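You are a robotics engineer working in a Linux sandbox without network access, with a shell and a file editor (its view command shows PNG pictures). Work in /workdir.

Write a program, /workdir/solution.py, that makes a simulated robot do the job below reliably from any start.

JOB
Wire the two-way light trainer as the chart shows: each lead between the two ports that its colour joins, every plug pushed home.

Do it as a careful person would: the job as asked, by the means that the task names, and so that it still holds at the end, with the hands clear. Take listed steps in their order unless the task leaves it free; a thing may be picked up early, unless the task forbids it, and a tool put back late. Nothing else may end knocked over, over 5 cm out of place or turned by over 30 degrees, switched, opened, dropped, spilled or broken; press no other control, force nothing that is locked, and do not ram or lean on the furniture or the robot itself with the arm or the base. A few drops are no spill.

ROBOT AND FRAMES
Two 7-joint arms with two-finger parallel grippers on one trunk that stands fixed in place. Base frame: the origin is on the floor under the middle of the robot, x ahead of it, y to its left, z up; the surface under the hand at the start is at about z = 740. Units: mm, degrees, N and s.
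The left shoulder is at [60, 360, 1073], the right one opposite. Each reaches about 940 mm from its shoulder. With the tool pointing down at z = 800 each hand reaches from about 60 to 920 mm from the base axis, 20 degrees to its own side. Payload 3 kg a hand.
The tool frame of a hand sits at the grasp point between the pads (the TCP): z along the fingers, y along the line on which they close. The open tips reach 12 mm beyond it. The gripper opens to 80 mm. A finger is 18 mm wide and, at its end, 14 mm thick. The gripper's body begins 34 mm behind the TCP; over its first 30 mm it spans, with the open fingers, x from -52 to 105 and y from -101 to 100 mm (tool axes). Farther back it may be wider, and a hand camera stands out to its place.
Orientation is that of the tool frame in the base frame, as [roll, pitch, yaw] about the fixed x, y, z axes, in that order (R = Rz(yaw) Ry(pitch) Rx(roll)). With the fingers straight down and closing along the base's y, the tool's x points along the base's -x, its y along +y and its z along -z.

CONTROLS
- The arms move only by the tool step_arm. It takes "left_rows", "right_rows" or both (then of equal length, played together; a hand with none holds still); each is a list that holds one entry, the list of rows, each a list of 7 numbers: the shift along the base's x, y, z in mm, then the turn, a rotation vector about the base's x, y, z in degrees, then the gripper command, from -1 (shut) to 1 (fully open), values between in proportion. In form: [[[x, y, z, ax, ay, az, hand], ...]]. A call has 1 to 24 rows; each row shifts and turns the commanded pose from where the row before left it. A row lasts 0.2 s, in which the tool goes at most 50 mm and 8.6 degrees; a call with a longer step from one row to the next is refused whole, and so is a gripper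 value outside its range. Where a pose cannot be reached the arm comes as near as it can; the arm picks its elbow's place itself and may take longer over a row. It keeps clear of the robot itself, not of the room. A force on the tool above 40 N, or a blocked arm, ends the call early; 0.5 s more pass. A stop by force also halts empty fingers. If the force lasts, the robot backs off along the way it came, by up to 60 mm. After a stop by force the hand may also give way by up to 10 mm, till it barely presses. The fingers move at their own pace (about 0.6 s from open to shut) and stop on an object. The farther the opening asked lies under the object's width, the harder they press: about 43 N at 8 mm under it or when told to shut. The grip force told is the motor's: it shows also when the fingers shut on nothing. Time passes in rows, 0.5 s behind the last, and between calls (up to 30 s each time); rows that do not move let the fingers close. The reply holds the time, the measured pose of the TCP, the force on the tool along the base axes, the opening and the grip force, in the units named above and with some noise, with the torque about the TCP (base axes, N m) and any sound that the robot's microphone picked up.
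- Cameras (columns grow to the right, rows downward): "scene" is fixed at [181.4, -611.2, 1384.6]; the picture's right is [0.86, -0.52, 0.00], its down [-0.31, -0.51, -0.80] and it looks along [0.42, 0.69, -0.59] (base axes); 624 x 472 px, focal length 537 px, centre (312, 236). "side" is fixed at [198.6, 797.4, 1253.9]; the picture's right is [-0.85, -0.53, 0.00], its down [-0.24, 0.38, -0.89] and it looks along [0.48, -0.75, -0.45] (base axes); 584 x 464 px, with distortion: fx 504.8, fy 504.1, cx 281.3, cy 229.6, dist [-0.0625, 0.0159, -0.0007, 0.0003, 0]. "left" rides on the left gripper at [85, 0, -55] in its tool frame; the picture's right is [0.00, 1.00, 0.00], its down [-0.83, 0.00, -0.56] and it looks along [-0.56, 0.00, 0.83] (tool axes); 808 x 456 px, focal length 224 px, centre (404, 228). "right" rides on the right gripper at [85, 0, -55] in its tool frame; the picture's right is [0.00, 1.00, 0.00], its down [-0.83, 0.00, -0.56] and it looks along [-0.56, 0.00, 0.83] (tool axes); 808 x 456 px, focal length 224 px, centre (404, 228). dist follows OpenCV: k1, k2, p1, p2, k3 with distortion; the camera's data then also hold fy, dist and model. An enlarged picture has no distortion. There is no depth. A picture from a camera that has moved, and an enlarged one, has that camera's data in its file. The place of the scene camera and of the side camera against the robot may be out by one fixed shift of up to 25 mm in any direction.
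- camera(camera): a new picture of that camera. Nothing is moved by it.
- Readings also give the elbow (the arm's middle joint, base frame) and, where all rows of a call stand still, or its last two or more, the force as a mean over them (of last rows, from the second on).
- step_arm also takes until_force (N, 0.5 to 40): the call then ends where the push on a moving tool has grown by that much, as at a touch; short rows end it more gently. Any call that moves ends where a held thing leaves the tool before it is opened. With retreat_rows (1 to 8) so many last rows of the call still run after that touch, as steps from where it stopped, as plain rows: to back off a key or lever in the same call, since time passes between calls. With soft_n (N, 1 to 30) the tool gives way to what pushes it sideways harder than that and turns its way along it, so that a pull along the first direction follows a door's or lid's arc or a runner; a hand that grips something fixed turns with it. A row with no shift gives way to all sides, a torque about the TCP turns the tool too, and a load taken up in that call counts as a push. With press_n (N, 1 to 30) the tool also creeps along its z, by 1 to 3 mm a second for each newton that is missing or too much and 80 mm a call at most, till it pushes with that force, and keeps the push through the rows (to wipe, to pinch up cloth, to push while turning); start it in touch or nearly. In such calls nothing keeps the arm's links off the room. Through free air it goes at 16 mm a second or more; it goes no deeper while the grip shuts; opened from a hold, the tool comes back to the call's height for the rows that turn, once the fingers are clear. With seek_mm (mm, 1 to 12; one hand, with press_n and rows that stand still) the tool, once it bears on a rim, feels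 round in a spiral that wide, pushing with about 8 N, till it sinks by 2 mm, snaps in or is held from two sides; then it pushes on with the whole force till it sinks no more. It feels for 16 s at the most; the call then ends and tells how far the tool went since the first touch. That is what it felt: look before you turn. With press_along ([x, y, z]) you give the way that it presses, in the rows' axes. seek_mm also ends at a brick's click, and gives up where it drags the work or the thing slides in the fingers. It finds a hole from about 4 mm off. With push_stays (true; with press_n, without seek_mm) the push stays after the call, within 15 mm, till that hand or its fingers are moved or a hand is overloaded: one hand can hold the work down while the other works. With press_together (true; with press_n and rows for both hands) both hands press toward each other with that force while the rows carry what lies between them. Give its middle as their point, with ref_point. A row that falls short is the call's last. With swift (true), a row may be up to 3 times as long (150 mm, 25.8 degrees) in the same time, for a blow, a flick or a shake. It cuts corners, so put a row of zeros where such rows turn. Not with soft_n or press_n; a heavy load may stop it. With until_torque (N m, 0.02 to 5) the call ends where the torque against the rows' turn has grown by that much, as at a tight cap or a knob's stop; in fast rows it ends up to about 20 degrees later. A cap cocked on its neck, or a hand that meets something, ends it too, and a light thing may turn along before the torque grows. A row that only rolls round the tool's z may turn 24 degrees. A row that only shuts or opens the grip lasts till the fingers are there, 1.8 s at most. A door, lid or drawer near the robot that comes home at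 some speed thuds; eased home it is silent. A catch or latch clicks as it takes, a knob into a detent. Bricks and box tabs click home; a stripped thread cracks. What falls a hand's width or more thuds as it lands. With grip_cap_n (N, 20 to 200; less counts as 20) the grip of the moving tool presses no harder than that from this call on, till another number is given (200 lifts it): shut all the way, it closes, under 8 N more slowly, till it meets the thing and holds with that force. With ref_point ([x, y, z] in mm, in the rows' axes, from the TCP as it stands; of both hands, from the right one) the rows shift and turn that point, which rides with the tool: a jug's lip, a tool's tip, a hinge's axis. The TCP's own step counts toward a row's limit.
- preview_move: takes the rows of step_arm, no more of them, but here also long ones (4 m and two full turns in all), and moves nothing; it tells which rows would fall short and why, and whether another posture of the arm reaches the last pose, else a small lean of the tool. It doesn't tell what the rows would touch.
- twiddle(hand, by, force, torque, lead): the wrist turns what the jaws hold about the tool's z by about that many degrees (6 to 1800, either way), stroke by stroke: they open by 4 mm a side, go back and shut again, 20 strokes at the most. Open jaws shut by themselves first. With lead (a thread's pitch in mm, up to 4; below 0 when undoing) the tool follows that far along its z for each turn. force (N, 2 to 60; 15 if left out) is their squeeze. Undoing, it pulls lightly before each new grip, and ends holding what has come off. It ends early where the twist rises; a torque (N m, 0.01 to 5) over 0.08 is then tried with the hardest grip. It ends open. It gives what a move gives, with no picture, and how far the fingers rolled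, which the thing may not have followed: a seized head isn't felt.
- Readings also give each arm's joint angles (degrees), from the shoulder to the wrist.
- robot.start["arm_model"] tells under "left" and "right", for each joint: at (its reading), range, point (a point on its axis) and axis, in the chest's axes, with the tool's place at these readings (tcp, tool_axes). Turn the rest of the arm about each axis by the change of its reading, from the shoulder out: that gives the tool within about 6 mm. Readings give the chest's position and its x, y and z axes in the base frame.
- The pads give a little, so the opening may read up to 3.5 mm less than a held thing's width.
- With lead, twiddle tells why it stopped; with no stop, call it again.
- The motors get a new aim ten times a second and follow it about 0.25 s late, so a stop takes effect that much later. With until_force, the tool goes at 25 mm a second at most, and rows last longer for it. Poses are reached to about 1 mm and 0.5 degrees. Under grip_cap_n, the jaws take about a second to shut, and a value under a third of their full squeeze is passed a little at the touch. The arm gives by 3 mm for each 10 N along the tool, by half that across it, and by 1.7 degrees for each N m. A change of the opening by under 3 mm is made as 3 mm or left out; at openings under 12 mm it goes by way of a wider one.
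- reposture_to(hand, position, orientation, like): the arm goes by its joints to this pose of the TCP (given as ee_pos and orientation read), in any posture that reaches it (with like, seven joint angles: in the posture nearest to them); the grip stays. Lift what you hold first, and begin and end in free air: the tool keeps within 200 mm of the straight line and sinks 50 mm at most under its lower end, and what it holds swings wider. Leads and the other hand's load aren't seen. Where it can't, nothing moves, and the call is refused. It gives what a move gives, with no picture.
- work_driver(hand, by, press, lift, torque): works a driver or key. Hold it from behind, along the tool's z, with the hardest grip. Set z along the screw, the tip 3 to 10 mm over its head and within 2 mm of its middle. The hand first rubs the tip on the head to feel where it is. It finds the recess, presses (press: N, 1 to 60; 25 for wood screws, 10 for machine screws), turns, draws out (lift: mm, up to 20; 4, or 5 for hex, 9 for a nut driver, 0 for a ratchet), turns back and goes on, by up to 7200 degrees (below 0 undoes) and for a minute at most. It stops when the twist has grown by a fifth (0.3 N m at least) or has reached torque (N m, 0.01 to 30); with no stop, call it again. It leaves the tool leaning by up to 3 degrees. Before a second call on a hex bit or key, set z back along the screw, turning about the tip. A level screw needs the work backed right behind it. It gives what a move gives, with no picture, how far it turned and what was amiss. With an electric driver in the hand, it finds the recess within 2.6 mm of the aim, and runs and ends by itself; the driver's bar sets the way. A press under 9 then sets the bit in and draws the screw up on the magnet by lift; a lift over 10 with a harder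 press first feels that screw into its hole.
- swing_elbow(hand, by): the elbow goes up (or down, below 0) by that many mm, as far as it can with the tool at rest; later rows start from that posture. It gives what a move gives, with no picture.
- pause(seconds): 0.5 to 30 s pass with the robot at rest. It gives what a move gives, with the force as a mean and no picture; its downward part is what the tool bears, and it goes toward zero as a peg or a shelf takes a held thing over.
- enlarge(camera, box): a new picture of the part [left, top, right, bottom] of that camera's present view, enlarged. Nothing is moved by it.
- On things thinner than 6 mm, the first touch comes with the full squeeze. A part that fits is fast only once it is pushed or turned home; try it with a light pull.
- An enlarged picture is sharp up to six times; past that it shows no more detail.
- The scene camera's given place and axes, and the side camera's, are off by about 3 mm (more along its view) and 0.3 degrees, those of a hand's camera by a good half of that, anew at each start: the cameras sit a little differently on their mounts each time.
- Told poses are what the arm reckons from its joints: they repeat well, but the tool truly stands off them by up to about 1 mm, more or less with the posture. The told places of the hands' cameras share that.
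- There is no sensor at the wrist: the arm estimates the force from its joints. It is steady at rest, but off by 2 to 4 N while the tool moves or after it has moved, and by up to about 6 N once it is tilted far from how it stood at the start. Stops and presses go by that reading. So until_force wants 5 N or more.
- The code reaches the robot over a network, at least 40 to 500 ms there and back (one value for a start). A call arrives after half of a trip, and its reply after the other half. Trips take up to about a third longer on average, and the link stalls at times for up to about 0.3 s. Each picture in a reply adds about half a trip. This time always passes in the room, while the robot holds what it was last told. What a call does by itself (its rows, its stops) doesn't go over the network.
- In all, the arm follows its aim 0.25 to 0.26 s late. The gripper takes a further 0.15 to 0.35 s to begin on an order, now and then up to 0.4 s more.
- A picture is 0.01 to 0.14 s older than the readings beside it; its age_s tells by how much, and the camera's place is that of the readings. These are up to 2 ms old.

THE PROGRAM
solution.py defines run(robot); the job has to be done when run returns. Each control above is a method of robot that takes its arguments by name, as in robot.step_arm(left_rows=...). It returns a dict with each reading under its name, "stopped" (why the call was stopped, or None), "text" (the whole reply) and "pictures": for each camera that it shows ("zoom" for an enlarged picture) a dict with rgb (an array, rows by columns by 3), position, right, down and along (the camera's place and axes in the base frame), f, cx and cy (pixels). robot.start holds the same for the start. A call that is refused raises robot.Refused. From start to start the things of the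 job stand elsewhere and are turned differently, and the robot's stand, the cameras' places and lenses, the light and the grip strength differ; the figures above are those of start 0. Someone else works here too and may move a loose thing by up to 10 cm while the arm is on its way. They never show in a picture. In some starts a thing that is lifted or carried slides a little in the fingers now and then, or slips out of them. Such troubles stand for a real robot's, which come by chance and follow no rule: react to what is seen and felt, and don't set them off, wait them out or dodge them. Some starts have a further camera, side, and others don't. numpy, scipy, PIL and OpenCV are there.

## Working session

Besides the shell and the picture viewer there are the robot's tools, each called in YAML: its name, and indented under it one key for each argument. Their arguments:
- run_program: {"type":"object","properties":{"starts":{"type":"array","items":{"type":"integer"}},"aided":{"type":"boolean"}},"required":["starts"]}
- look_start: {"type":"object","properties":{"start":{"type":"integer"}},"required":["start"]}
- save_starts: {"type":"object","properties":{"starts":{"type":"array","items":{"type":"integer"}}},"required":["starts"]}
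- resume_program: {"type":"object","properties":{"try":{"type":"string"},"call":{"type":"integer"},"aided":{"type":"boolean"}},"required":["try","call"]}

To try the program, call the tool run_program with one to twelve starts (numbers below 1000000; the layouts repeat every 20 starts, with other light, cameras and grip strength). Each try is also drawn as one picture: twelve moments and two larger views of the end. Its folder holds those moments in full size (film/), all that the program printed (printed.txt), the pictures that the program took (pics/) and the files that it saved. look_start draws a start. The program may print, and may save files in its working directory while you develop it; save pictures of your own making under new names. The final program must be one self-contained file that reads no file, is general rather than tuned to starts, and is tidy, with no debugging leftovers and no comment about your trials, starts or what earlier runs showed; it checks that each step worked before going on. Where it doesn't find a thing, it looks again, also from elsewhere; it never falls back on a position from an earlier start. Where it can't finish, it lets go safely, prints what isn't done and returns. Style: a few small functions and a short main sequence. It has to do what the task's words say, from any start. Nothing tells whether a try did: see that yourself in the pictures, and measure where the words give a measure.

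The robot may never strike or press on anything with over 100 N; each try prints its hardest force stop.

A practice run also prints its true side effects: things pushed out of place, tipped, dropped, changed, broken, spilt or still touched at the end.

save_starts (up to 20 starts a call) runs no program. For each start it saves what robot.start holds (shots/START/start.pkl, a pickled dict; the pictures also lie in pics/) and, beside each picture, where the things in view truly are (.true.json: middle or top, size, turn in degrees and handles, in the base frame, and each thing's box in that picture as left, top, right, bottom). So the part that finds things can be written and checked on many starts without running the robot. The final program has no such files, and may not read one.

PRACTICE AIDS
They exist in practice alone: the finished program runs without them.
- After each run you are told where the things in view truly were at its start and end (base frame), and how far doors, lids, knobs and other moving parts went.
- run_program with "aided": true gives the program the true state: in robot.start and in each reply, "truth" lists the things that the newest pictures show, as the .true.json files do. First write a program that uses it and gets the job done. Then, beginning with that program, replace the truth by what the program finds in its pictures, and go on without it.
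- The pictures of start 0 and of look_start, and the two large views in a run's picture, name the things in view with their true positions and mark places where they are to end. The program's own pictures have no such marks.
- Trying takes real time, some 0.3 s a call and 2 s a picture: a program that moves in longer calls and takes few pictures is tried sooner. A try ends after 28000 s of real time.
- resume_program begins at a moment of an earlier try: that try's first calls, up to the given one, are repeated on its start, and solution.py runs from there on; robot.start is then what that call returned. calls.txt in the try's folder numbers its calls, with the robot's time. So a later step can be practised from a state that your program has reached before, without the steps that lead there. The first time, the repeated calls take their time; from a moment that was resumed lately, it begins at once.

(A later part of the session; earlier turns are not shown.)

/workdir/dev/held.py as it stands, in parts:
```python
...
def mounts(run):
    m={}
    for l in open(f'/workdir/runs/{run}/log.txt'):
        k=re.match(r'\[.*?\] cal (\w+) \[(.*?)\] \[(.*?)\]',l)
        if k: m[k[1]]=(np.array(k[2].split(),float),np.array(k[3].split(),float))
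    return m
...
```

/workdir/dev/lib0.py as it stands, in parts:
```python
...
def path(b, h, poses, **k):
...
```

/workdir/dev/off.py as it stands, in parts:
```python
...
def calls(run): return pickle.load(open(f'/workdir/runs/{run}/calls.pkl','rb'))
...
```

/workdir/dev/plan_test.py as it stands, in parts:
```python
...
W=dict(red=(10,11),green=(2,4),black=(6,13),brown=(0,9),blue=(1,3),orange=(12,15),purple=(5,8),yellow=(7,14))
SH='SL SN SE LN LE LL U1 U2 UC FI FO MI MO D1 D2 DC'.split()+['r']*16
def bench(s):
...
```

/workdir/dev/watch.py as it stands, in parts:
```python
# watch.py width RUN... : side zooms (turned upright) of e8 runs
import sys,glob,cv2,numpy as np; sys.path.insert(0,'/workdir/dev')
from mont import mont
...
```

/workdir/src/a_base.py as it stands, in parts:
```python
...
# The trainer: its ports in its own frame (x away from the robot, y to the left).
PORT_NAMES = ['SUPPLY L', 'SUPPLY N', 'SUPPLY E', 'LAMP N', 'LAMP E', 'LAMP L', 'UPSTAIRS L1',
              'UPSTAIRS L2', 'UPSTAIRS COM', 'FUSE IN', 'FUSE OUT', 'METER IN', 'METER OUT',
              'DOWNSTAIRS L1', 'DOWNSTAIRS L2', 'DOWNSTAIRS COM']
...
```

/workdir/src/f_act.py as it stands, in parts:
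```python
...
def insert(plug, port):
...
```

run_program:
  starts: [0,1,2,3,4,5,6,7,9,12,15,17]
  aided: true

```text
start 0: the program ran to its end; ended at 263 s after 130 calls; force stops 0; side effects: blue lead is still touched; picture: runs/020_start0/film.png
truly, at the start (base frame, mm): red lead middle [524.0, 354.0, 850.0]; red plug middle [524.0, 419.0, 773.0], turned -90.0 degrees; red plug middle [524.0, 289.0, 773.0], turned -90.0 degrees; green lead middle [609.0, 354.0, 850.0]; green plug middle [609.0, 419.0, 773.0], turned -90.0 degrees; green plug middle [609.0, 289.0, 773.0], turned -90.0 degrees; black lead middle [694.0, 354.0, 850.0]; black plug middle [694.0, 419.0, 773.0], turned -90.0 degrees; black plug middle [694.0, 289.0, 773.0], turned -90.0 degrees; brown lead middle [779.0, 354.0, 850.0]; brown plug middle [779.0, 419.0, 773.0], turned -90.0 degrees; brown plug middle [779.0, 289.0, 773.0], turned -90.0 degrees; blue lead middle [524.0, -246.0, 850.0]; blue plug middle [524.0, -181.0, 773.0], turned -90.0 degrees; blue plug middle [524.0, -311.0, 773.0], turned -90.0 degrees; orange lead middle [609.0, -246.0, 850.0]
truly, at the end (base frame, mm): red lead middle [523.0, 334.0, 837.0]; red plug middle [524.0, 418.0, 773.0], turned -90.0 degrees; red plug middle [524.0, 289.0, 773.0], turned -90.0 degrees; green lead middle [636.0, 104.0, 853.0]; green plug middle [671.0, 121.0, 792.0], turned 90.0 degrees; green plug middle [656.0, 46.0, 791.0], turned -156.0 degrees; black lead middle [683.0, 332.0, 835.0]; black plug middle [693.0, 418.0, 773.0], turned -92.0 degrees; black plug middle [695.0, 289.0, 773.0], turned -88.0 degrees; brown lead middle [779.0, 354.0, 850.0]; brown plug middle [779.0, 419.0, 773.0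], turned -90.0 degrees; brown plug middle [779.0, 289.0, 773.0], turned -90.0 degrees; blue lead middle [615.0, 54.0, 846.0]; blue plug middle [663.0, 83.0, 793.0], turned -77.0 degrees; blue plug middle [534.0, -7.0, 791.0], turned 111.0 degrees; orange lead middle [607.0, -228.0, 839.0]
<run_path>.Trouble: a lead hangs on the hand

start 1: the program ran to its end; ended at 840 s after 374 calls; force stops 0; side effects: none; picture: runs/020_start1/film.png
truly, at the start (base frame, mm): red lead middle [424.0, 154.0, 850.0]; red plug middle [424.0, 219.0, 773.0], turned -90.0 degrees; red plug middle [424.0, 89.0, 773.0], turned -90.0 degrees; green lead middle [509.0, 154.0, 850.0]; green plug middle [509.0, 219.0, 773.0], turned -90.0 degrees; green plug middle [509.0, 89.0, 773.0], turned -90.0 degrees; black lead middle [594.0, 154.0, 850.0]; black plug middle [594.0, 219.0, 773.0], turned -90.0 degrees; black plug middle [594.0, 89.0, 773.0], turned -90.0 degrees; brown lead middle [679.0, 154.0, 850.0]; brown plug middle [679.0, 219.0, 773.0], turned -90.0 degrees; brown plug middle [679.0, 89.0, 773.0], turned -90.0 degrees; blue lead middle [424.0, -446.0, 850.0]; blue plug middle [424.0, -381.0, 773.0], turned -90.0 degrees; blue plug middle [424.0, -511.0, 773.0], turned -90.0 degrees; orange lead middle [509.0, -446.0, 850.0]
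truly, at the end (base frame, mm): red lead middle [397.0, -44.0, 836.0]; red plug middle [429.0, -29.0, 791.0], turned 55.0 degrees; red plug middle [421.0, -100.0, 791.0], turned -116.0 degrees; green lead middle [520.0, -78.0, 827.0]; green plug middle [536.0, -57.0, 791.0], turned 139.0 degrees; green plug middle [528.0, -133.0, 792.0], turned -74.0 degrees; black lead middle [461.0, -225.0, 814.0]; black plug middle [410.0, -196.0, 791.0], turned 127.0 degrees; black plug middle [519.0, -208.0, 791.0], turned -104.0 degrees; brown lead middle [484.0, 36.0, 844.0]; brown plug middle [545.0, 14.0, 791.0], turned -27.0 degrees; brown plug middle [434.0, 11.0, 791.0], turned 132.0 degrees; blue lead middle [572.0, -54.0, 849.0]; blue plug middle [532.0, -97.0, 793.0], turned -112.0 degrees; blue plug middle [541.0, -21.0, 791.0], turned -139.0 degrees; orange lead middle [414.0, -199.0, 836.0]
done

start 2: the program ran to its end; ended at 984 s after 465 calls; force stops 0; side effects: none; picture: runs/020_start2/film.png
truly, at the start (base frame, mm): red lead middle [524.0, 354.0, 850.0]; red plug middle [524.0, 419.0, 773.0], turned -90.0 degrees; red plug middle [524.0, 289.0, 773.0], turned -90.0 degrees; green lead middle [609.0, 354.0, 850.0]; green plug middle [609.0, 419.0, 773.0], turned -90.0 degrees; green plug middle [609.0, 289.0, 773.0], turned -90.0 degrees; black lead middle [694.0, 354.0, 850.0]; black plug middle [694.0, 419.0, 773.0], turned -90.0 degrees; black plug middle [694.0, 289.0, 773.0], turned -90.0 degrees; brown lead middle [779.0, 354.0, 850.0]; brown plug middle [779.0, 419.0, 773.0], turned -90.0 degrees; brown plug middle [779.0, 289.0, 773.0], turned -90.0 degrees; blue lead middle [524.0, -246.0, 850.0]; blue plug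 middle [524.0, -181.0, 773.0], turned -90.0 degrees; blue plug middle [524.0, -311.0, 773.0], turned -90.0 degrees; orange lead middle [609.0, -246.0, 850.0]
truly, at the end (base frame, mm): red lead middle [512.0, 115.0, 848.0]; red plug middle [534.0, 148.0, 792.0], turned 83.0 degrees; red plug middle [525.0, 76.0, 792.0], turned -140.0 degrees; green lead middle [644.0, 110.0, 815.0]; green plug middle [641.0, 118.0, 791.0], turned 81.0 degrees; green plug middle [631.0, 42.0, 791.0], turned -123.0 degrees; black lead middle [570.0, -20.0, 852.0]; black plug middle [512.0, -19.0, 791.0], turned -54.0 degrees; black plug middle [621.0, -33.0, 791.0], turned 52.0 degrees; brown lead middle [587.0, 205.0, 853.0]; brown plug middle [650.0, 189.0, 791.0], turned -2.0 degrees; brown plug middle [539.0, 187.0, 791.0], turned 168.0 degrees; blue lead middle [617.0, 96.0, 848.0]; blue plug middle [636.0, 78.0, 791.0], turned -106.0 degrees; blue plug middle [645.0, 154.0, 791.0], turned 26.0 degrees; orange lead middle [525.0, -28.0, 854.0]
done

start 3: the program ran to its end; ended at 399 s after 183 calls; force stops 0; side effects: green lead is still touched; blue lead is still touched; picture: runs/020_start3/film.png
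truly, at the start (base frame, mm): red lead middle [574.0, 254.0, 850.0]; red plug middle [574.0, 319.0, 773.0], turned -90.0 degrees; red plug middle [574.0, 189.0, 773.0], turned -90.0 degrees; green lead middle [659.0, 254.0, 850.0]; green plug middle [659.0, 319.0, 773.0], turned -90.0 degrees; green plug middle [659.0, 189.0, 773.0], turned -90.0 degrees; black lead middle [744.0, 254.0, 850.0]; black plug middle [744.0, 319.0, 773.0], turned -90.0 degrees; black plug middle [744.0, 189.0, 773.0], turned -90.0 degrees; brown lead middle [829.0, 254.0, 850.0]; brown plug middle [829.0, 319.0, 773.0], turned -90.0 degrees; brown plug middle [829.0, 189.0, 773.0], turned -90.0 degrees; blue lead middle [574.0, -346.0, 850.0]; blue plug middle [574.0, -281.0, 773.0], turned -90.0 degrees; blue plug middle [574.0, -411.0, 773.0], turned -90.0 degrees; orange lead middle [659.0, -346.0, 850.0]
truly, at the end (base frame, mm): red lead middle [576.0, 231.0, 836.0]; red plug middle [574.0, 318.0, 773.0], turned -90.0 degrees; red plug middle [574.0, 189.0, 773.0], turned -90.0 degrees; green lead middle [703.0, 37.0, 849.0]; green plug middle [616.0, 44.0, 791.0], turned 47.0 degrees; green plug middle [725.0, 20.0, 792.0], turned 31.0 degrees; black lead middle [744.0, 229.0, 834.0]; black plug middle [744.0, 318.0, 773.0], turned -90.0 degrees; black plug middle [744.0, 189.0, 773.0], turned -90.0 degrees; brown lead middle [829.0, 254.0, 850.0]; brown plug middle [829.0, 319.0, 773.0], turned -90.0 degrees; brown plug middle [829.0, 189.0, 773.0], turned -90.0 degrees; blue lead middle [702.0, 46.0, 845.0]; blue plug middle [721.0, -19.0, 791.0], turned -122.0 degrees; blue plug middle [727.0, 56.0, 792.0], turned -4.0 degrees; orange lead middle [660.0, -345.0, 850.0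]
<run_path>.Trouble: a lead hangs on the hand

start 4: the program ran to its end; ended at 995 s after 445 calls; force stops 7, the hardest at 43 N; side effects: red lead b is still touched; picture: runs/020_start4/film.png
truly, at the start (base frame, mm): red lead middle [424.0, 254.0, 850.0]; red plug middle [424.0, 319.0, 773.0], turned -90.0 degrees; red plug middle [424.0, 189.0, 773.0], turned -90.0 degrees; green lead middle [509.0, 254.0, 850.0]; green plug middle [509.0, 319.0, 773.0], turned -90.0 degrees; green plug middle [509.0, 189.0, 773.0], turned -90.0 degrees; black lead middle [594.0, 254.0, 850.0]; black plug middle [594.0, 319.0, 773.0], turned -90.0 degrees; black plug middle [594.0, 189.0, 773.0], turned -90.0 degrees; brown lead middle [679.0, 254.0, 850.0]; brown plug middle [679.0, 319.0, 773.0], turned -90.0 degrees; brown plug middle [679.0, 189.0, 773.0], turned -90.0 degrees; blue lead middle [424.0, -346.0, 850.0]; blue plug middle [424.0, -281.0, 773.0], turned -90.0 degrees; blue plug middle [424.0, -411.0, 773.0], turned -90.0 degrees; orange lead middle [509.0, -346.0, 850.0]
truly, at the end (base frame, mm): red lead middle [507.0, 21.0, 844.0]; red plug middle [483.0, 54.0, 791.0], turned 70.0 degrees; red plug middle [481.0, -34.0, 827.0], turned 141.0 degrees; green lead middle [636.0, 3.0, 848.0]; green plug middle [594.0, 47.0, 792.0], turned 169.0 degrees; green plug middle [600.0, -28.0, 791.0], turned -79.0 degrees; black lead middle [526.0, -94.0, 844.0]; black plug middle [607.0, -104.0, 791.0], turned -124.0 degrees; black plug middle [497.0, -114.0, 791.0], turned -144.0 degrees; brown lead middle [673.0, 230.0, 834.0]; brown plug middle [679.0, 318.0, 773.0], turned -90.0 degrees; brown plug middle [679.0, 189.0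, 773.0], turned -91.0 degrees; blue lead middle [603.0, 40.0, 849.0]; blue plug middle [597.0, 8.0, 791.0], turned -118.0 degrees; blue plug middle [590.0, 83.0, 791.0], turned 10.0 degrees; orange lead middle [487.0, -121.0, 858.0]
<run_path>.Trouble: the plug did not go in

start 5: the program ran to its end; ended at 937 s after 506 calls; force stops 1, the hardest at 41 N; side effects: red lead b is still touched; red lead is still touched; picture: runs/020_start5/film.png
truly, at the start (base frame, mm): red lead middle [574.0, 204.0, 850.0]; red plug middle [574.0, 269.0, 773.0], turned -90.0 degrees; red plug middle [574.0, 139.0, 773.0], turned -90.0 degrees; green lead middle [659.0, 204.0, 850.0]; green plug middle [659.0, 269.0, 773.0], turned -90.0 degrees; green plug middle [659.0, 139.0, 773.0], turned -90.0 degrees; black lead middle [744.0, 204.0, 850.0]; black plug middle [744.0, 269.0, 773.0], turned -90.0 degrees; black plug middle [744.0, 139.0, 773.0], turned -90.0 degrees; brown lead middle [829.0, 204.0, 850.0]; brown plug middle [829.0, 269.0, 773.0], turned -90.0 degrees; brown plug middle [829.0, 139.0, 773.0], turned -90.0 degrees; blue lead middle [574.0, -396.0, 850.0]; blue plug middle [574.0, -331.0, 773.0], turned -90.0 degrees; blue plug middle [574.0, -461.0, 773.0], turned -90.0 degrees; orange lead middle [659.0, -396.0, 850.0]
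truly, at the end (base frame, mm): red lead middle [589.0, -33.0, 883.0]; red plug middle [598.0, 3.0, 791.0], turned 45.0 degrees; red plug middle [579.0, -67.0, 858.0], turned -176.0 degrees; green lead middle [695.0, -30.0, 808.0]; green plug middle [707.0, -21.0, 791.0], turned 77.0 degrees; green plug middle [701.0, -97.0, 792.0], turned -137.0 degrees; black lead middle [636.0, -153.0, 836.0]; black plug middle [696.0, -173.0, 791.0], turned -85.0 degrees; black plug middle [586.0, -165.0, 791.0], turned -58.0 degrees; brown lead middle [661.0, 46.0, 822.0]; brown plug middle [712.0, 51.0, 791.0], turned 61.0 degrees; brown plug middle [601.0, 43.0, 791.0], turned -155.0 degrees; blue lead middle [693.0, -27.0, 860.0]; blue plug middle [704.0, -61.0, 791.0], turned -115.0 degrees; blue plug middle [710.0, 15.0, 791.0], turned -17.0 degrees; orange lead middle [583.0, -181.0, 843.0]
<run_path>.Trouble: the plug did not go in

start 6: the program ran to its end; ended at 985 s after 435 calls; force stops 0; side effects: none; picture: runs/020_start6/film.png
truly, at the start (base frame, mm): red lead middle [574.0, 354.0, 850.0]; red plug middle [574.0, 419.0, 773.0], turned -90.0 degrees; red plug middle [574.0, 289.0, 773.0], turned -90.0 degrees; green lead middle [659.0, 354.0, 850.0]; green plug middle [659.0, 419.0, 773.0], turned -90.0 degrees; green plug middle [659.0, 289.0, 773.0], turned -90.0 degrees; black lead middle [744.0, 354.0, 850.0]; black plug middle [744.0, 419.0, 773.0], turned -90.0 degrees; black plug middle [744.0, 289.0, 773.0], turned -90.0 degrees; brown lead middle [829.0, 354.0, 850.0]; brown plug middle [829.0, 419.0, 773.0], turned -90.0 degrees; brown plug middle [829.0, 289.0, 773.0], turned -90.0 degrees; blue lead middle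 [574.0, -246.0, 850.0]; blue plug middle [574.0, -181.0, 773.0], turned -90.0 degrees; blue plug middle [574.0, -311.0, 773.0], turned -90.0 degrees; orange lead middle [659.0, -246.0, 850.0]
truly, at the end (base frame, mm): red lead middle [583.0, 87.0, 836.0]; red plug middle [576.0, 133.0, 791.0], turned 72.0 degrees; red plug middle [573.0, 61.0, 791.0], turned -167.0 degrees; green lead middle [686.0, 99.0, 805.0]; green plug middle [685.0, 113.0, 791.0], turned 75.0 degrees; green plug middle [682.0, 38.0, 791.0], turned -134.0 degrees; black lead middle [622.0, -11.0, 829.0]; black plug middle [570.0, -34.0, 791.0], turned -69.0 degrees; black plug middle [680.0, -38.0, 791.0], turned 31.0 degrees; brown lead middle [631.0, 205.0, 851.0]; brown plug middle [688.0, 185.0, 791.0], turned 3.0 degrees; brown plug middle [578.0, 173.0, 791.0], turned 113.0 degrees; blue lead middle [668.0, 96.0, 814.0]; blue plug middle [684.0, 73.0, 794.0], turned -106.0 degrees; blue plug middle [687.0, 149.0, 791.0], turned -12.0 degrees; orange lead middle [579.0, -46.0, 854.0]
done

start 7: the program ran to its end; ended at 937 s after 418 calls; force stops 0; side effects: none; picture: runs/020_start7/film.png
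truly, at the start (base frame, mm): red lead middle [474.0, 204.0, 850.0]; red plug middle [474.0, 269.0, 773.0], turned -90.0 degrees; red plug middle [474.0, 139.0, 773.0], turned -90.0 degrees; green lead middle [559.0, 204.0, 850.0]; green plug middle [559.0, 269.0, 773.0], turned -90.0 degrees; green plug middle [559.0, 139.0, 773.0], turned -90.0 degrees; black lead middle [644.0, 204.0, 850.0]; black plug middle [644.0, 269.0, 773.0], turned -90.0 degrees; black plug middle [644.0, 139.0, 773.0], turned -90.0 degrees; brown lead middle [729.0, 204.0, 850.0]; brown plug middle [729.0, 269.0, 773.0], turned -90.0 degrees; brown plug middle [729.0, 139.0, 773.0], turned -90.0 degrees; blue lead middle [474.0, -396.0, 850.0]; blue plug middle [474.0, -331.0, 773.0], turned -90.0 degrees; blue plug middle [474.0, -461.0, 773.0], turned -90.0 degrees; orange lead middle [559.0, -396.0, 850.0]
truly, at the end (base frame, mm): red lead middle [537.0, -22.0, 850.0]; red plug middle [539.0, 16.0, 791.0], turned 43.0 degrees; red plug middle [523.0, -54.0, 791.0], turned 125.0 degrees; green lead middle [676.0, -60.0, 837.0]; green plug middle [643.0, -24.0, 791.0], turned 127.0 degrees; green plug middle [626.0, -98.0, 792.0], turned -81.0 degrees; black lead middle [540.0, -139.0, 847.0]; black plug middle [609.0, -172.0, 791.0], turned -91.0 degrees; black plug middle [502.0, -148.0, 791.0], turned -145.0 degrees; brown lead middle [586.0, 70.0, 827.0]; brown plug middle [659.0, 46.0, 791.0], turned 18.0 degrees; brown plug middle [548.0, 55.0, 791.0], turned 173.0 degrees; blue lead middle [607.0, -30.0, 844.0]; blue plug middle [634.0, -63.0, 791.0], turned -128.0 degrees; blue plug middle [651.0, 11.0, 792.0], turned -18.0 degrees; orange lead middle [509.0, -156.0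, 846.0]
done

start 9: the program ran to its end; ended at 663 s after 337 calls; force stops 0; side effects: purple lead a is still touched; black lead is still touched; purple lead is still touched; picture: runs/020_start9/film.png
truly, at the start (base frame, mm): red lead middle [474.0, 354.0, 850.0]; red plug middle [474.0, 419.0, 773.0], turned -90.0 degrees; red plug middle [474.0, 289.0, 773.0], turned -90.0 degrees; green lead middle [559.0, 354.0, 850.0]; green plug middle [559.0, 419.0, 773.0], turned -90.0 degrees; green plug middle [559.0, 289.0, 773.0], turned -90.0 degrees; black lead middle [644.0, 354.0, 850.0]; black plug middle [644.0, 419.0, 773.0], turned -90.0 degrees; black plug middle [644.0, 289.0, 773.0], turned -90.0 degrees; brown lead middle [729.0, 354.0, 850.0]; brown plug middle [729.0, 419.0, 773.0], turned -90.0 degrees; brown plug middle [729.0, 289.0, 773.0], turned -90.0 degrees; blue lead middle [474.0, -246.0, 850.0]; blue plug middle [474.0, -181.0, 773.0], turned -90.0 degrees; blue plug middle [474.0, -311.0, 773.0], turned -90.0 degrees; orange lead middle [559.0, -246.0, 850.0]
truly, at the end (base frame, mm): red lead middle [471.0, 334.0, 838.0]; red plug middle [474.0, 418.0, 773.0], turned -91.0 degrees; red plug middle [474.0, 289.0, 773.0], turned -85.0 degrees; green lead middle [623.0, 121.0, 843.0]; green plug middle [594.0, 138.0, 791.0], turned 69.0 degrees; green plug middle [603.0, 62.0, 791.0], turned -89.0 degrees; black lead middle [545.0, -16.0, 864.0]; black plug middle [503.0, -26.0, 791.0], turned -108.0 degrees; black plug middle [612.0, -13.0, 791.0], turned 85.0 degrees; brown lead middle [723.0, 329.0, 833.0]; brown plug middle [728.0, 418.0, 773.0], turned -91.0 degrees; brown plug middle [729.0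, 289.0, 773.0], turned -89.0 degrees; blue lead middle [581.0, 123.0, 863.0]; blue plug middle [599.0, 98.0, 791.0], turned -67.0 degrees; blue plug middle [590.0, 174.0, 791.0], turned 6.0 degrees; orange lead middle [562.0, -225.0, 836.0]
<run_path>.Trouble: the plug did not go in

start 12: the program ran to its end; ended at 1031 s after 491 calls; force stops 1, the hardest at 40 N; side effects: none; picture: runs/020_start12/film.png
truly, at the start (base frame, mm): red lead middle [624.0, 254.0, 850.0]; red plug middle [624.0, 319.0, 773.0], turned -90.0 degrees; red plug middle [624.0, 189.0, 773.0], turned -90.0 degrees; green lead middle [709.0, 254.0, 850.0]; green plug middle [709.0, 319.0, 773.0], turned -90.0 degrees; green plug middle [709.0, 189.0, 773.0], turned -90.0 degrees; black lead middle [794.0, 254.0, 850.0]; black plug middle [794.0, 319.0, 773.0], turned -90.0 degrees; black plug middle [794.0, 189.0, 773.0], turned -90.0 degrees; brown lead middle [879.0, 254.0, 850.0]; brown plug middle [879.0, 319.0, 773.0], turned -90.0 degrees; brown plug middle [879.0, 189.0, 773.0], turned -90.0 degrees; blue lead middle [624.0, -346.0, 850.0]; blue plug middle [624.0, -281.0, 773.0], turned -90.0 degrees; blue plug middle [624.0, -411.0, 773.0], turned -90.0 degrees; orange lead middle [709.0, -346.0, 850.0]
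truly, at the end (base frame, mm): red lead middle [668.0, -7.0, 849.0]; red plug middle [681.0, 35.0, 791.0], turned 50.0 degrees; red plug middle [677.0, -36.0, 792.0], turned 121.0 degrees; green lead middle [764.0, -21.0, 847.0]; green plug middle [784.0, -65.0, 792.0], turned -171.0 degrees; green plug middle [790.0, 11.0, 791.0], turned -51.0 degrees; black lead middle [723.0, -108.0, 834.0]; black plug middle [779.0, -140.0, 791.0], turned -139.0 degrees; black plug middle [669.0, -132.0, 791.0], turned 5.0 degrees; brown lead middle [727.0, 104.0, 850.0]; brown plug middle [796.0, 83.0, 791.0], turned -9.0 degrees; brown plug middle [685.0, 75.0, 791.0], turned 177.0 degrees; blue lead middle [819.0, 3.0, 820.0]; blue plug middle [787.0, -29.0, 791.0], turned -116.0 degrees; blue plug middle [793.0, 47.0, 792.0], turned 16.0 degrees; orange lead middle [673.0, -127.0, 840.0]
done

start 15: the program ran to its end; ended at 914 s after 454 calls; force stops 0; side effects: none; picture: runs/020_start15/film.png
truly, at the start (base frame, mm): red lead middle [574.0, 254.0, 850.0]; red plug middle [574.0, 319.0, 773.0], turned -90.0 degrees; red plug middle [574.0, 189.0, 773.0], turned -90.0 degrees; green lead middle [659.0, 254.0, 850.0]; green plug middle [659.0, 319.0, 773.0], turned -90.0 degrees; green plug middle [659.0, 189.0, 773.0], turned -90.0 degrees; black lead middle [744.0, 254.0, 850.0]; black plug middle [744.0, 319.0, 773.0], turned -90.0 degrees; black plug middle [744.0, 189.0, 773.0], turned -90.0 degrees; brown lead middle [829.0, 254.0, 850.0]; brown plug middle [829.0, 319.0, 773.0], turned -90.0 degrees; brown plug middle [829.0, 189.0, 773.0], turned -90.0 degrees; blue lead middle [574.0, -346.0, 850.0]; blue plug middle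 [574.0, -281.0, 773.0], turned -90.0 degrees; blue plug middle [574.0, -411.0, 773.0], turned -90.0 degrees; orange lead middle [659.0, -346.0, 850.0]
truly, at the end (base frame, mm): red lead middle [653.0, -12.0, 847.0]; red plug middle [639.0, 27.0, 791.0], turned 66.0 degrees; red plug middle [648.0, -44.0, 791.0], turned 137.0 degrees; green lead middle [738.0, 2.0, 816.0]; green plug middle [760.0, -50.0, 791.0], turned -171.0 degrees; green plug middle [750.0, 25.0, 791.0], turned -84.0 degrees; black lead middle [720.0, -116.0, 811.0]; black plug middle [769.0, -126.0, 791.0], turned -109.0 degrees; black plug middle [660.0, -139.0, 791.0], turned 24.0 degrees; brown lead middle [682.0, 110.0, 836.0]; brown plug middle [741.0, 97.0, 791.0], turned 10.0 degrees; brown plug middle [634.0, 67.0, 791.0], turned -166.0 degrees; blue lead middle [753.0, 34.0, 805.0]; blue plug middle [755.0, -14.0, 791.0], turned -78.0 degrees; blue plug middle [746.0, 61.0, 791.0], turned 0.0 degrees; orange lead middle [648.0, -145.0, 853.0]
done

start 17: the program ran to its end; ended at 275 s after 127 calls; force stops 0; side effects: green lead is still touched; picture: runs/020_start17/film.png
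truly, at the start (base frame, mm): red lead middle [474.0, 154.0, 850.0]; red plug middle [474.0, 219.0, 773.0], turned -90.0 degrees; red plug middle [474.0, 89.0, 773.0], turned -90.0 degrees; green lead middle [559.0, 154.0, 850.0]; green plug middle [559.0, 219.0, 773.0], turned -90.0 degrees; green plug middle [559.0, 89.0, 773.0], turned -90.0 degrees; black lead middle [644.0, 154.0, 850.0]; black plug middle [644.0, 219.0, 773.0], turned -90.0 degrees; black plug middle [644.0, 89.0, 773.0], turned -90.0 degrees; brown lead middle [729.0, 154.0, 850.0]; brown plug middle [729.0, 219.0, 773.0], turned -90.0 degrees; brown plug middle [729.0, 89.0, 773.0], turned -90.0 degrees; blue lead middle [474.0, -446.0, 850.0]; blue plug middle [474.0, -381.0, 773.0], turned -90.0 degrees; blue plug middle [474.0, -511.0, 773.0], turned -90.0 degrees; orange lead middle [559.0, -446.0, 850.0]
truly, at the end (base frame, mm): red lead middle [473.0, 130.0, 835.0]; red plug middle [474.0, 218.0, 773.0], turned -90.0 degrees; red plug middle [474.0, 89.0, 773.0], turned -90.0 degrees; green lead middle [633.0, -72.0, 843.0]; green plug middle [600.0, -51.0, 792.0], turned 146.0 degrees; green plug middle [602.0, -128.0, 791.0], turned -97.0 degrees; black lead middle [641.0, 131.0, 835.0]; black plug middle [644.0, 218.0, 773.0], turned -90.0 degrees; black plug middle [644.0, 90.0, 773.0], turned -93.0 degrees; brown lead middle [729.0, 154.0, 850.0]; brown plug middle [729.0, 219.0, 773.0], turned -90.0 degrees; brown plug middle [729.0, 89.0, 773.0], turned -90.0 degrees; blue lead middle [546.0, -158.0, 859.0]; blue plug middle [601.0, -92.0, 791.0], turned -82.0 degrees; blue plug middle [492.0, -205.0, 791.0], turned 121.0 degrees; orange lead middle [559.0, -446.0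, 850.0]
<run_path>.Trouble: a lead hangs on the hand
```

```bash
cd /workdir
cat > dev/summ.py <<'EOF'
# compact per-move summary of runs; only odd moves unless -a
import sys,re; sys.path.insert(0,'/workdir/dev')
from off import *
SH='SL SN SE LN LE LL U1 U2 UC FI FO MI MO D1 D2 DC'.split()+['r']*16
def short(n): return {'SUPPLY L':'brn','SUPPLY N':'blu','SUPPLY E':'grn','LAMP L':'pur','UPSTAIRS L1':'blk','UPSTAIRS L2':'yel','FUSE OUT':'red','METER OUT':'ora'}.get(n.split(' - ')[0],n)
ALL='-a' in sys.argv
for run in [os.path.basename(d) for a in sys.argv[1:] if a!='-a' for d in sorted(glob.glob(f'/workdir/runs/{a}*' if len(a)==3 else f'/workdir/runs/{a}'),key=lambda d:int(d.split('start')[1]))]:
    rows=[]; C=calls(run)
    for l in open(f'/workdir/runs/{run}/log.txt'):
        m=re.match(r'\[(\d+) ([\d.]+)\] (\S+) ?(.*)',l)
        if not m: continue
        i,t,k,r=m.groups(); n=[float(x) for x in re.findall(r'-?\d+\.?\d*',r)]; add=''; odd=True
        if k=='MOVE':
            q=re.match(r'(.*) (left|right) \[(.*?)\] \[(.*?)\]',r); h=[int(x) for x in q[3].split()]
            rows.append([f"{i} {short(q[1])} {q[2][0]} {SH[h[0]]}>{SH[h[1]]} {[int(float(x)) for x in q[4].split()]}".replace(', ',','),False,0]); continue
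        elif k=='stand' and (np.hypot(*n[:2])>4 or n[5]<.45): add=f' stand{n[:2]}q{n[5]}'
        elif k=='grip' and not 10<n[0]<12: add=f' grip{n[0]}'
        elif k=='aim': add=f' a({n[-1]:.0f}°,{n[8]:+.0f}'+(f',q{n[9]:.1f}/{n[10]:.1f}' if n[9]<.5 or n[10]<.7 else '')+('' if r[0]=='T' else ',noport')+')'; odd=False
        elif k=='enter' and n[0]<=3: add=f' MISS{n[0]:.1f}'
        elif k=='push': ok=r.strip().endswith('True'); add=f' p{n[0]:.0f}'+('' if ok else 'x'); odd=False; rows[-1][2]+=not ok
        elif k=='note' and r.startswith('caught'): add=f' caught{n[2]:.0f}'
        elif k=='note' and r.startswith('slid'): add=f' SLID({n[0]:.0f},{n[5]:.0f},q{n[6]})'
        elif k=='!!' and 'the force on the tool changed by as much' in r: continue
        elif k in('!!','note'): add=f' <{i} {r[:70]}>'
        elif k=='Traceback': add=' EXC'
        if add:
            if not rows: rows.append(['survey',False,0])
            rows[-1][0]+=add; rows[-1][1]|=odd
    print('==',run,len(rows),'moves, wiggled',sum(r[2]>0 for r in rows),*[f'[{i} {c[3]} {c[2]["heard"]}]' for i,c in enumerate(C) if c[2].get('heard') not in(None,'snap') and not(c[3]=='pull' and c[2]['heard']=='pop')])
    for r in rows:
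        if ALL or r[1] or r[2]>1: print(' ',r[0])
EOF
python3 dev/summ.py 020
```

```text
== 020_start0 4 moves, wiggled 0
  80 blu r r>LN [72,219,4,128,108] a(2°,+3) p18 caught-12 caught40 caught19 caught14 caught8 caught37 caught14 caught11 EXC
== 020_start1 16 moves, wiggled 3
  209 blu r r>LN [24,224,4,207,213] a(-1°,+2) a(-1°,+1) MISS2.5 a(0°,-0) p20 caught-11 caught60 caught36 caught36
  260 blu l U2>SN [52,-137,4,-180,43] a(4°,+0) p20 caught-10 caught70 caught30 caught70
  312 pur r r>LL [97,218,4,134,146] a(1°,+0) p16x p22 caught-7
== 020_start2 20 moves, wiggled 2
  79 blu r r>LN [72,220,4,124,100] a(1°,+0) p14x p20 caught-11
  121 blk l r>SL [-94,41,4,157,0] a(3°,-1) p19 caught-11
  249 yel r r>D2 [137,-59,4,-181,-166] a(4°,-0) p18 caught-0
  288 ora r r>DC [80,-50,4,-130,0] a(3°,+0) p18 caught-1
  308 ora r r>MO [201,-52,4,-237,-220] a(11°,+0,q0.4/0.6) a(5°,+0,q0.6/0.5) a(-7°,+1,q0.5/0.6) a(4°,+3,q0.5/0.6) a(14°,+1,q0.4/0.7) MISS0.5 a(17°,+1,q0.6/0.7) MISS-0.5 a(5°,+1) a(5°,+2,q0.4/0.8,noport) p19 caught-10 caught-6 caught-1
  397 pur r r>LL [115,216,4,126,150] a(1°,+2) p19 caught-9
  437 brn l r>FI [-165,37,4,143,85] a(1°,+1) p19 caught-10
== 020_start3 7 moves, wiggled 0
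  136 grn l r>SE [-91,-138,4,-86,-124] a(1°,+0) p19 caught-9 caught50 caught40 caught35 caught35 caught65 caught29 caught20 EXC
== 020_start4 16 moves, wiggled 3
  79 blu r r>LN [39,229,4,163,137] a(4°,+1) p19 caught-12 caught77 caught25
  185 blk l r>D1 [-93,-242,4,-138,-126] a(2°,+0,q0.7/0.4) p19 caught-11
  206 blk l FO>U1 [-63,-223,4,-90,-145] stand[-5.2, 2.0]q0.64 a(4°,+4,q0.4/0.5) SLID(4,-12,q0.62) a(-7°,+3) a(-7°,+2) p12x p16x p29 caught-7
  242 ora r r>DC [93,-47,4,-177,0] a(1°,+2) p19 caught-10
  280 pur r r>UC [94,213,4,169,0] a(2°,-2,q0.5/0.9) p18 caught-13
  347 red l r>MI [-88,52,4,159,178] a(-6°,+1,q0.5/0.6) a(-7°,+3,q0.5/0.6) p22x p35x <368 wiggle stopped in row 16 (left hand): the force on the tool passed its> p34x <369 wiggle stopped in row 14 (left hand): the force on the tool passed its> p34x a(-13°,+14,q0.4/0.7) a(-19°,-6,q0.4/0.7) a(-20°,-6,q0.3/0.8) p22x p27x <390 wiggle stopped in row 15 (left hand): the force on the tool passed its> p27x <391 wiggle stopped in row 13 (left hand): the force on the tool passed its> p28x a(-15°,+4,q0.4/0.8) a(-19°,-4,q0.4/0.7) a(-15°,-7,q0.4/0.6) a(-16°,-6,q0.4/0.7) p23x p31x p31x p31x a(-16°,-4,q0.4/0.8) p22x p29x <429 wiggle stopped in row 14 (left hand): the force on the tool passed its> p30x <430 wiggle stopped in row 13 (left hand): the force on the tool passed its> p30x a(-15°,-5,q0.4/0.8) p20x p22x p31x <443 wiggle stopped in row 14 (left hand): the force on the tool passed its> p30x EXC
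== 020_start5 19 moves, wiggled 6
  83 blu r r>LN [66,220,4,135,117] a(-2°,+1,q0.6/0.7) a(5°,+1,q0.6/0.6) a(5°,+1) p16x p18x p19x p19x a(2°,+4) p14x p15x p16x <121 wiggle stopped in row 7 (right hand): the force on the tool passed its> p18x SLID(-4,9,q0.57) a(6°,-3) a(6°,-1) MISS-4.5 a(6°,+1) p18
  153 blu l D1>SN [36,-79,4,-136,-39] stand[-3.6, -2.4]q0.62 a(4°,+0) p14x p20
  173 yel r r>U2 [92,-43,4,-132,0] a(4°,+1) p15x p17x p22
  226 blk l r>MO [-201,52,4,232,211] a(1°,+2) MISS3.0 a(2°,-1) p11x p18
  254 blk r FI>U1 [232,127,4,-117,81] a(3°,-1) p19 caught-11
  278 blk l MO>D1 [-44,36,4,27,55] stand[-3.6, 2.2]q0.63 a(5°,-1) p18 caught-11
  299 brn l r>SL [-106,44,4,127,0] a(4°,+0) p19 caught-9
  358 pur r r>LL [102,215,4,144,174] a(2°,+0) p17 caught-12
  378 ora r r>DC [102,-56,4,-140,0] a(3°,+2) p14x p22 caught-7
  440 red l r>MI [-110,42,4,165,178] a(-0°,-4,q0.3/0.9) a(0°,+1) MISS-12.9 a(-5°,+12) a(-5°,+10) MISS-2.8 a(-6°,+9) MISS-7.2 a(-8°,+10,q0.5/0.8) MISS-7.0 a(-11°,+9,q0.4/0.8) MISS-7.5 EXC
== 020_start6 19 moves, wiggled 5
  81 blu r r>LN [70,230,11,133,107] a(13°,+4,q0.6/0.6) p15x p18x p20x p28 caught-35
  126 blk l r>SL [-82,42,4,152,0] a(2°,+0) p20 caught-10
  219 yel r r>D2 [160,-51,11,-146,-80] a(8°,+1) p19 caught-10
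  241 pur r r>UC [91,13,4,-138,0] a(4°,+0) p15x p19x p19x p25x a(7°,+10) a(7°,+0) p15x p16x p17x p21 caught-34 caught5
  285 pur r r>LL [114,225,4,136,161] a(0°,+1) a(-0°,+1,q0.5/0.8) p21 caught-7
  309 ora r r>DC [104,-55,4,-130,0] a(7°,+3) p20 caught-10
  370 red l r>MI [-119,51,4,177,185] a(-0°,-2) a(-1°,+0) p20 caught0
== 020_start7 18 moves, wiggled 3
  79 blu r r>LN [67,210,4,132,120] a(5°,+1) p17 caught36 caught11 caught20 caught23 caught12 caught30
  217 yel r r>D2 [149,-59,4,-148,-89] a(1°,+1) p20 caught-9
  256 pur r r>LL [102,217,4,138,160] a(1°,+2,q0.6/0.5,noport) MISS0.9 a(3°,+5,noport) MISS0.6 a(4°,+6,noport) p20 caught-0
  295 ora r r>DC [99,-63,4,-147,0] a(3°,+1) p21 caught-9
  336 brn l r>SL [-83,29,4,143,0] a(3°,-1) p19 caught-11
  394 red l r>MI [-91,39,4,139,149] a(0°,+1) p20 caught-9
== 020_start9 13 moves, wiggled 0
  81 blu r r>LN [50,235,4,157,129] a(-0°,+1) a(0°,+1) p18 caught-13
  128 yel r r>U2 [103,-40,4,-142,0] a(2°,+2) p18 caught91
  168 blk l r>SL [-93,53,4,143,0] a(5°,+3) p19 caught-11
  210 blk r SL>D1 [230,64,11,-117,110] a(11°,+3) p18 caught-0 caught46 caught16
  260 pur r r>UC [92,221,4,188,0] a(3°,+0) p17 caught-15 caught9
  284 pur r r>LL [80,230,4,180,210] a(2°,+1,noport) MISS-0.7 a(3°,+1,noport) MISS-0.9 a(4°,+1,noport) MISS-0.7 a(5°,+1,noport) MISS-0.8 a(7°,+1,noport) MISS-0.6 EXC
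== 020_start12 20 moves, wiggled 2
  165 blk r FI>U1 [-46,128,4,229,119] a(4°,-1) p18 caught-11
  187 blk r MI>D1 [-53,36,4,41,112] a(3°,+1) p18 caught-11
  250 grn r FO>LE [-24,121,4,98,-39] a(3°,-3) MISS-1.4 a(2°,-2) p13x p17
  278 brn l r>SL [-42,36,-11,142,0] a(-10°,-1) p18 caught-12
  298 brn l r>FI [-195,-27,24,132,97] stand[0.8, 0.2]q0.4 a(21°,+3) MISS1.1 a(21°,+1) p18 caught0
  330 pur r r>UC [95,207,11,196,0] a(9°,+2) p9x p14x p15x <346 wiggle stopped in row 17 (right hand): the force on the tool passed it> p21
  349 pur r r>LL [81,215,11,159,185] a(8°,+4) p19 caught-11
  369 ora r r>DC [83,-54,4,-150,0] a(4°,+1) p18 caught-1
  429 red l r>MI [-92,48,4,155,170] a(1°,-0) MISS2.3 a(1°,-1) MISS-0.1 a(2°,-4) MISS-2.2 a(1°,-1) p18 caught-11 caught70 caught67
== 020_start15 20 moves, wiggled 3
  68 blu l D1>SN [53,-63,4,-136,18] a(6°,+1) MISS1.6 a(4°,-1) p17x p23
  157 blk l r>MI [-101,-205,4,-131,-158] a(0°,-1) MISS2.7 a(2°,-4) p17
  183 blk r FI>U1 [-56,141,4,229,102] a(6°,-0) p19 caught-10
  206 blk r MI>D1 [-53,47,4,41,85] a(4°,-0,q0.7/0.7) p19 caught-11
  229 ora r r>DC [82,-55,4,-187,0] a(3°,+2) p19 caught-12
  285 pur r r>LL [34,216,11,208,234] grip12.5 a(5°,+2) a(6°,+1) p19
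  349 grn r FI>LE [-8,135,4,117,23] a(4°,-1) p18 caught-12
  391 red l r>MI [-93,59,4,165,178] a(1°,-1) p19 caught-10
== 020_start17 4 moves, wiggled 0
  79 blu r r>LN [60,221,4,142,122] a(1°,+1) p18 caught24 caught4 caught3 caught4 caught4 caught5 caught3 caught3 EXC
```

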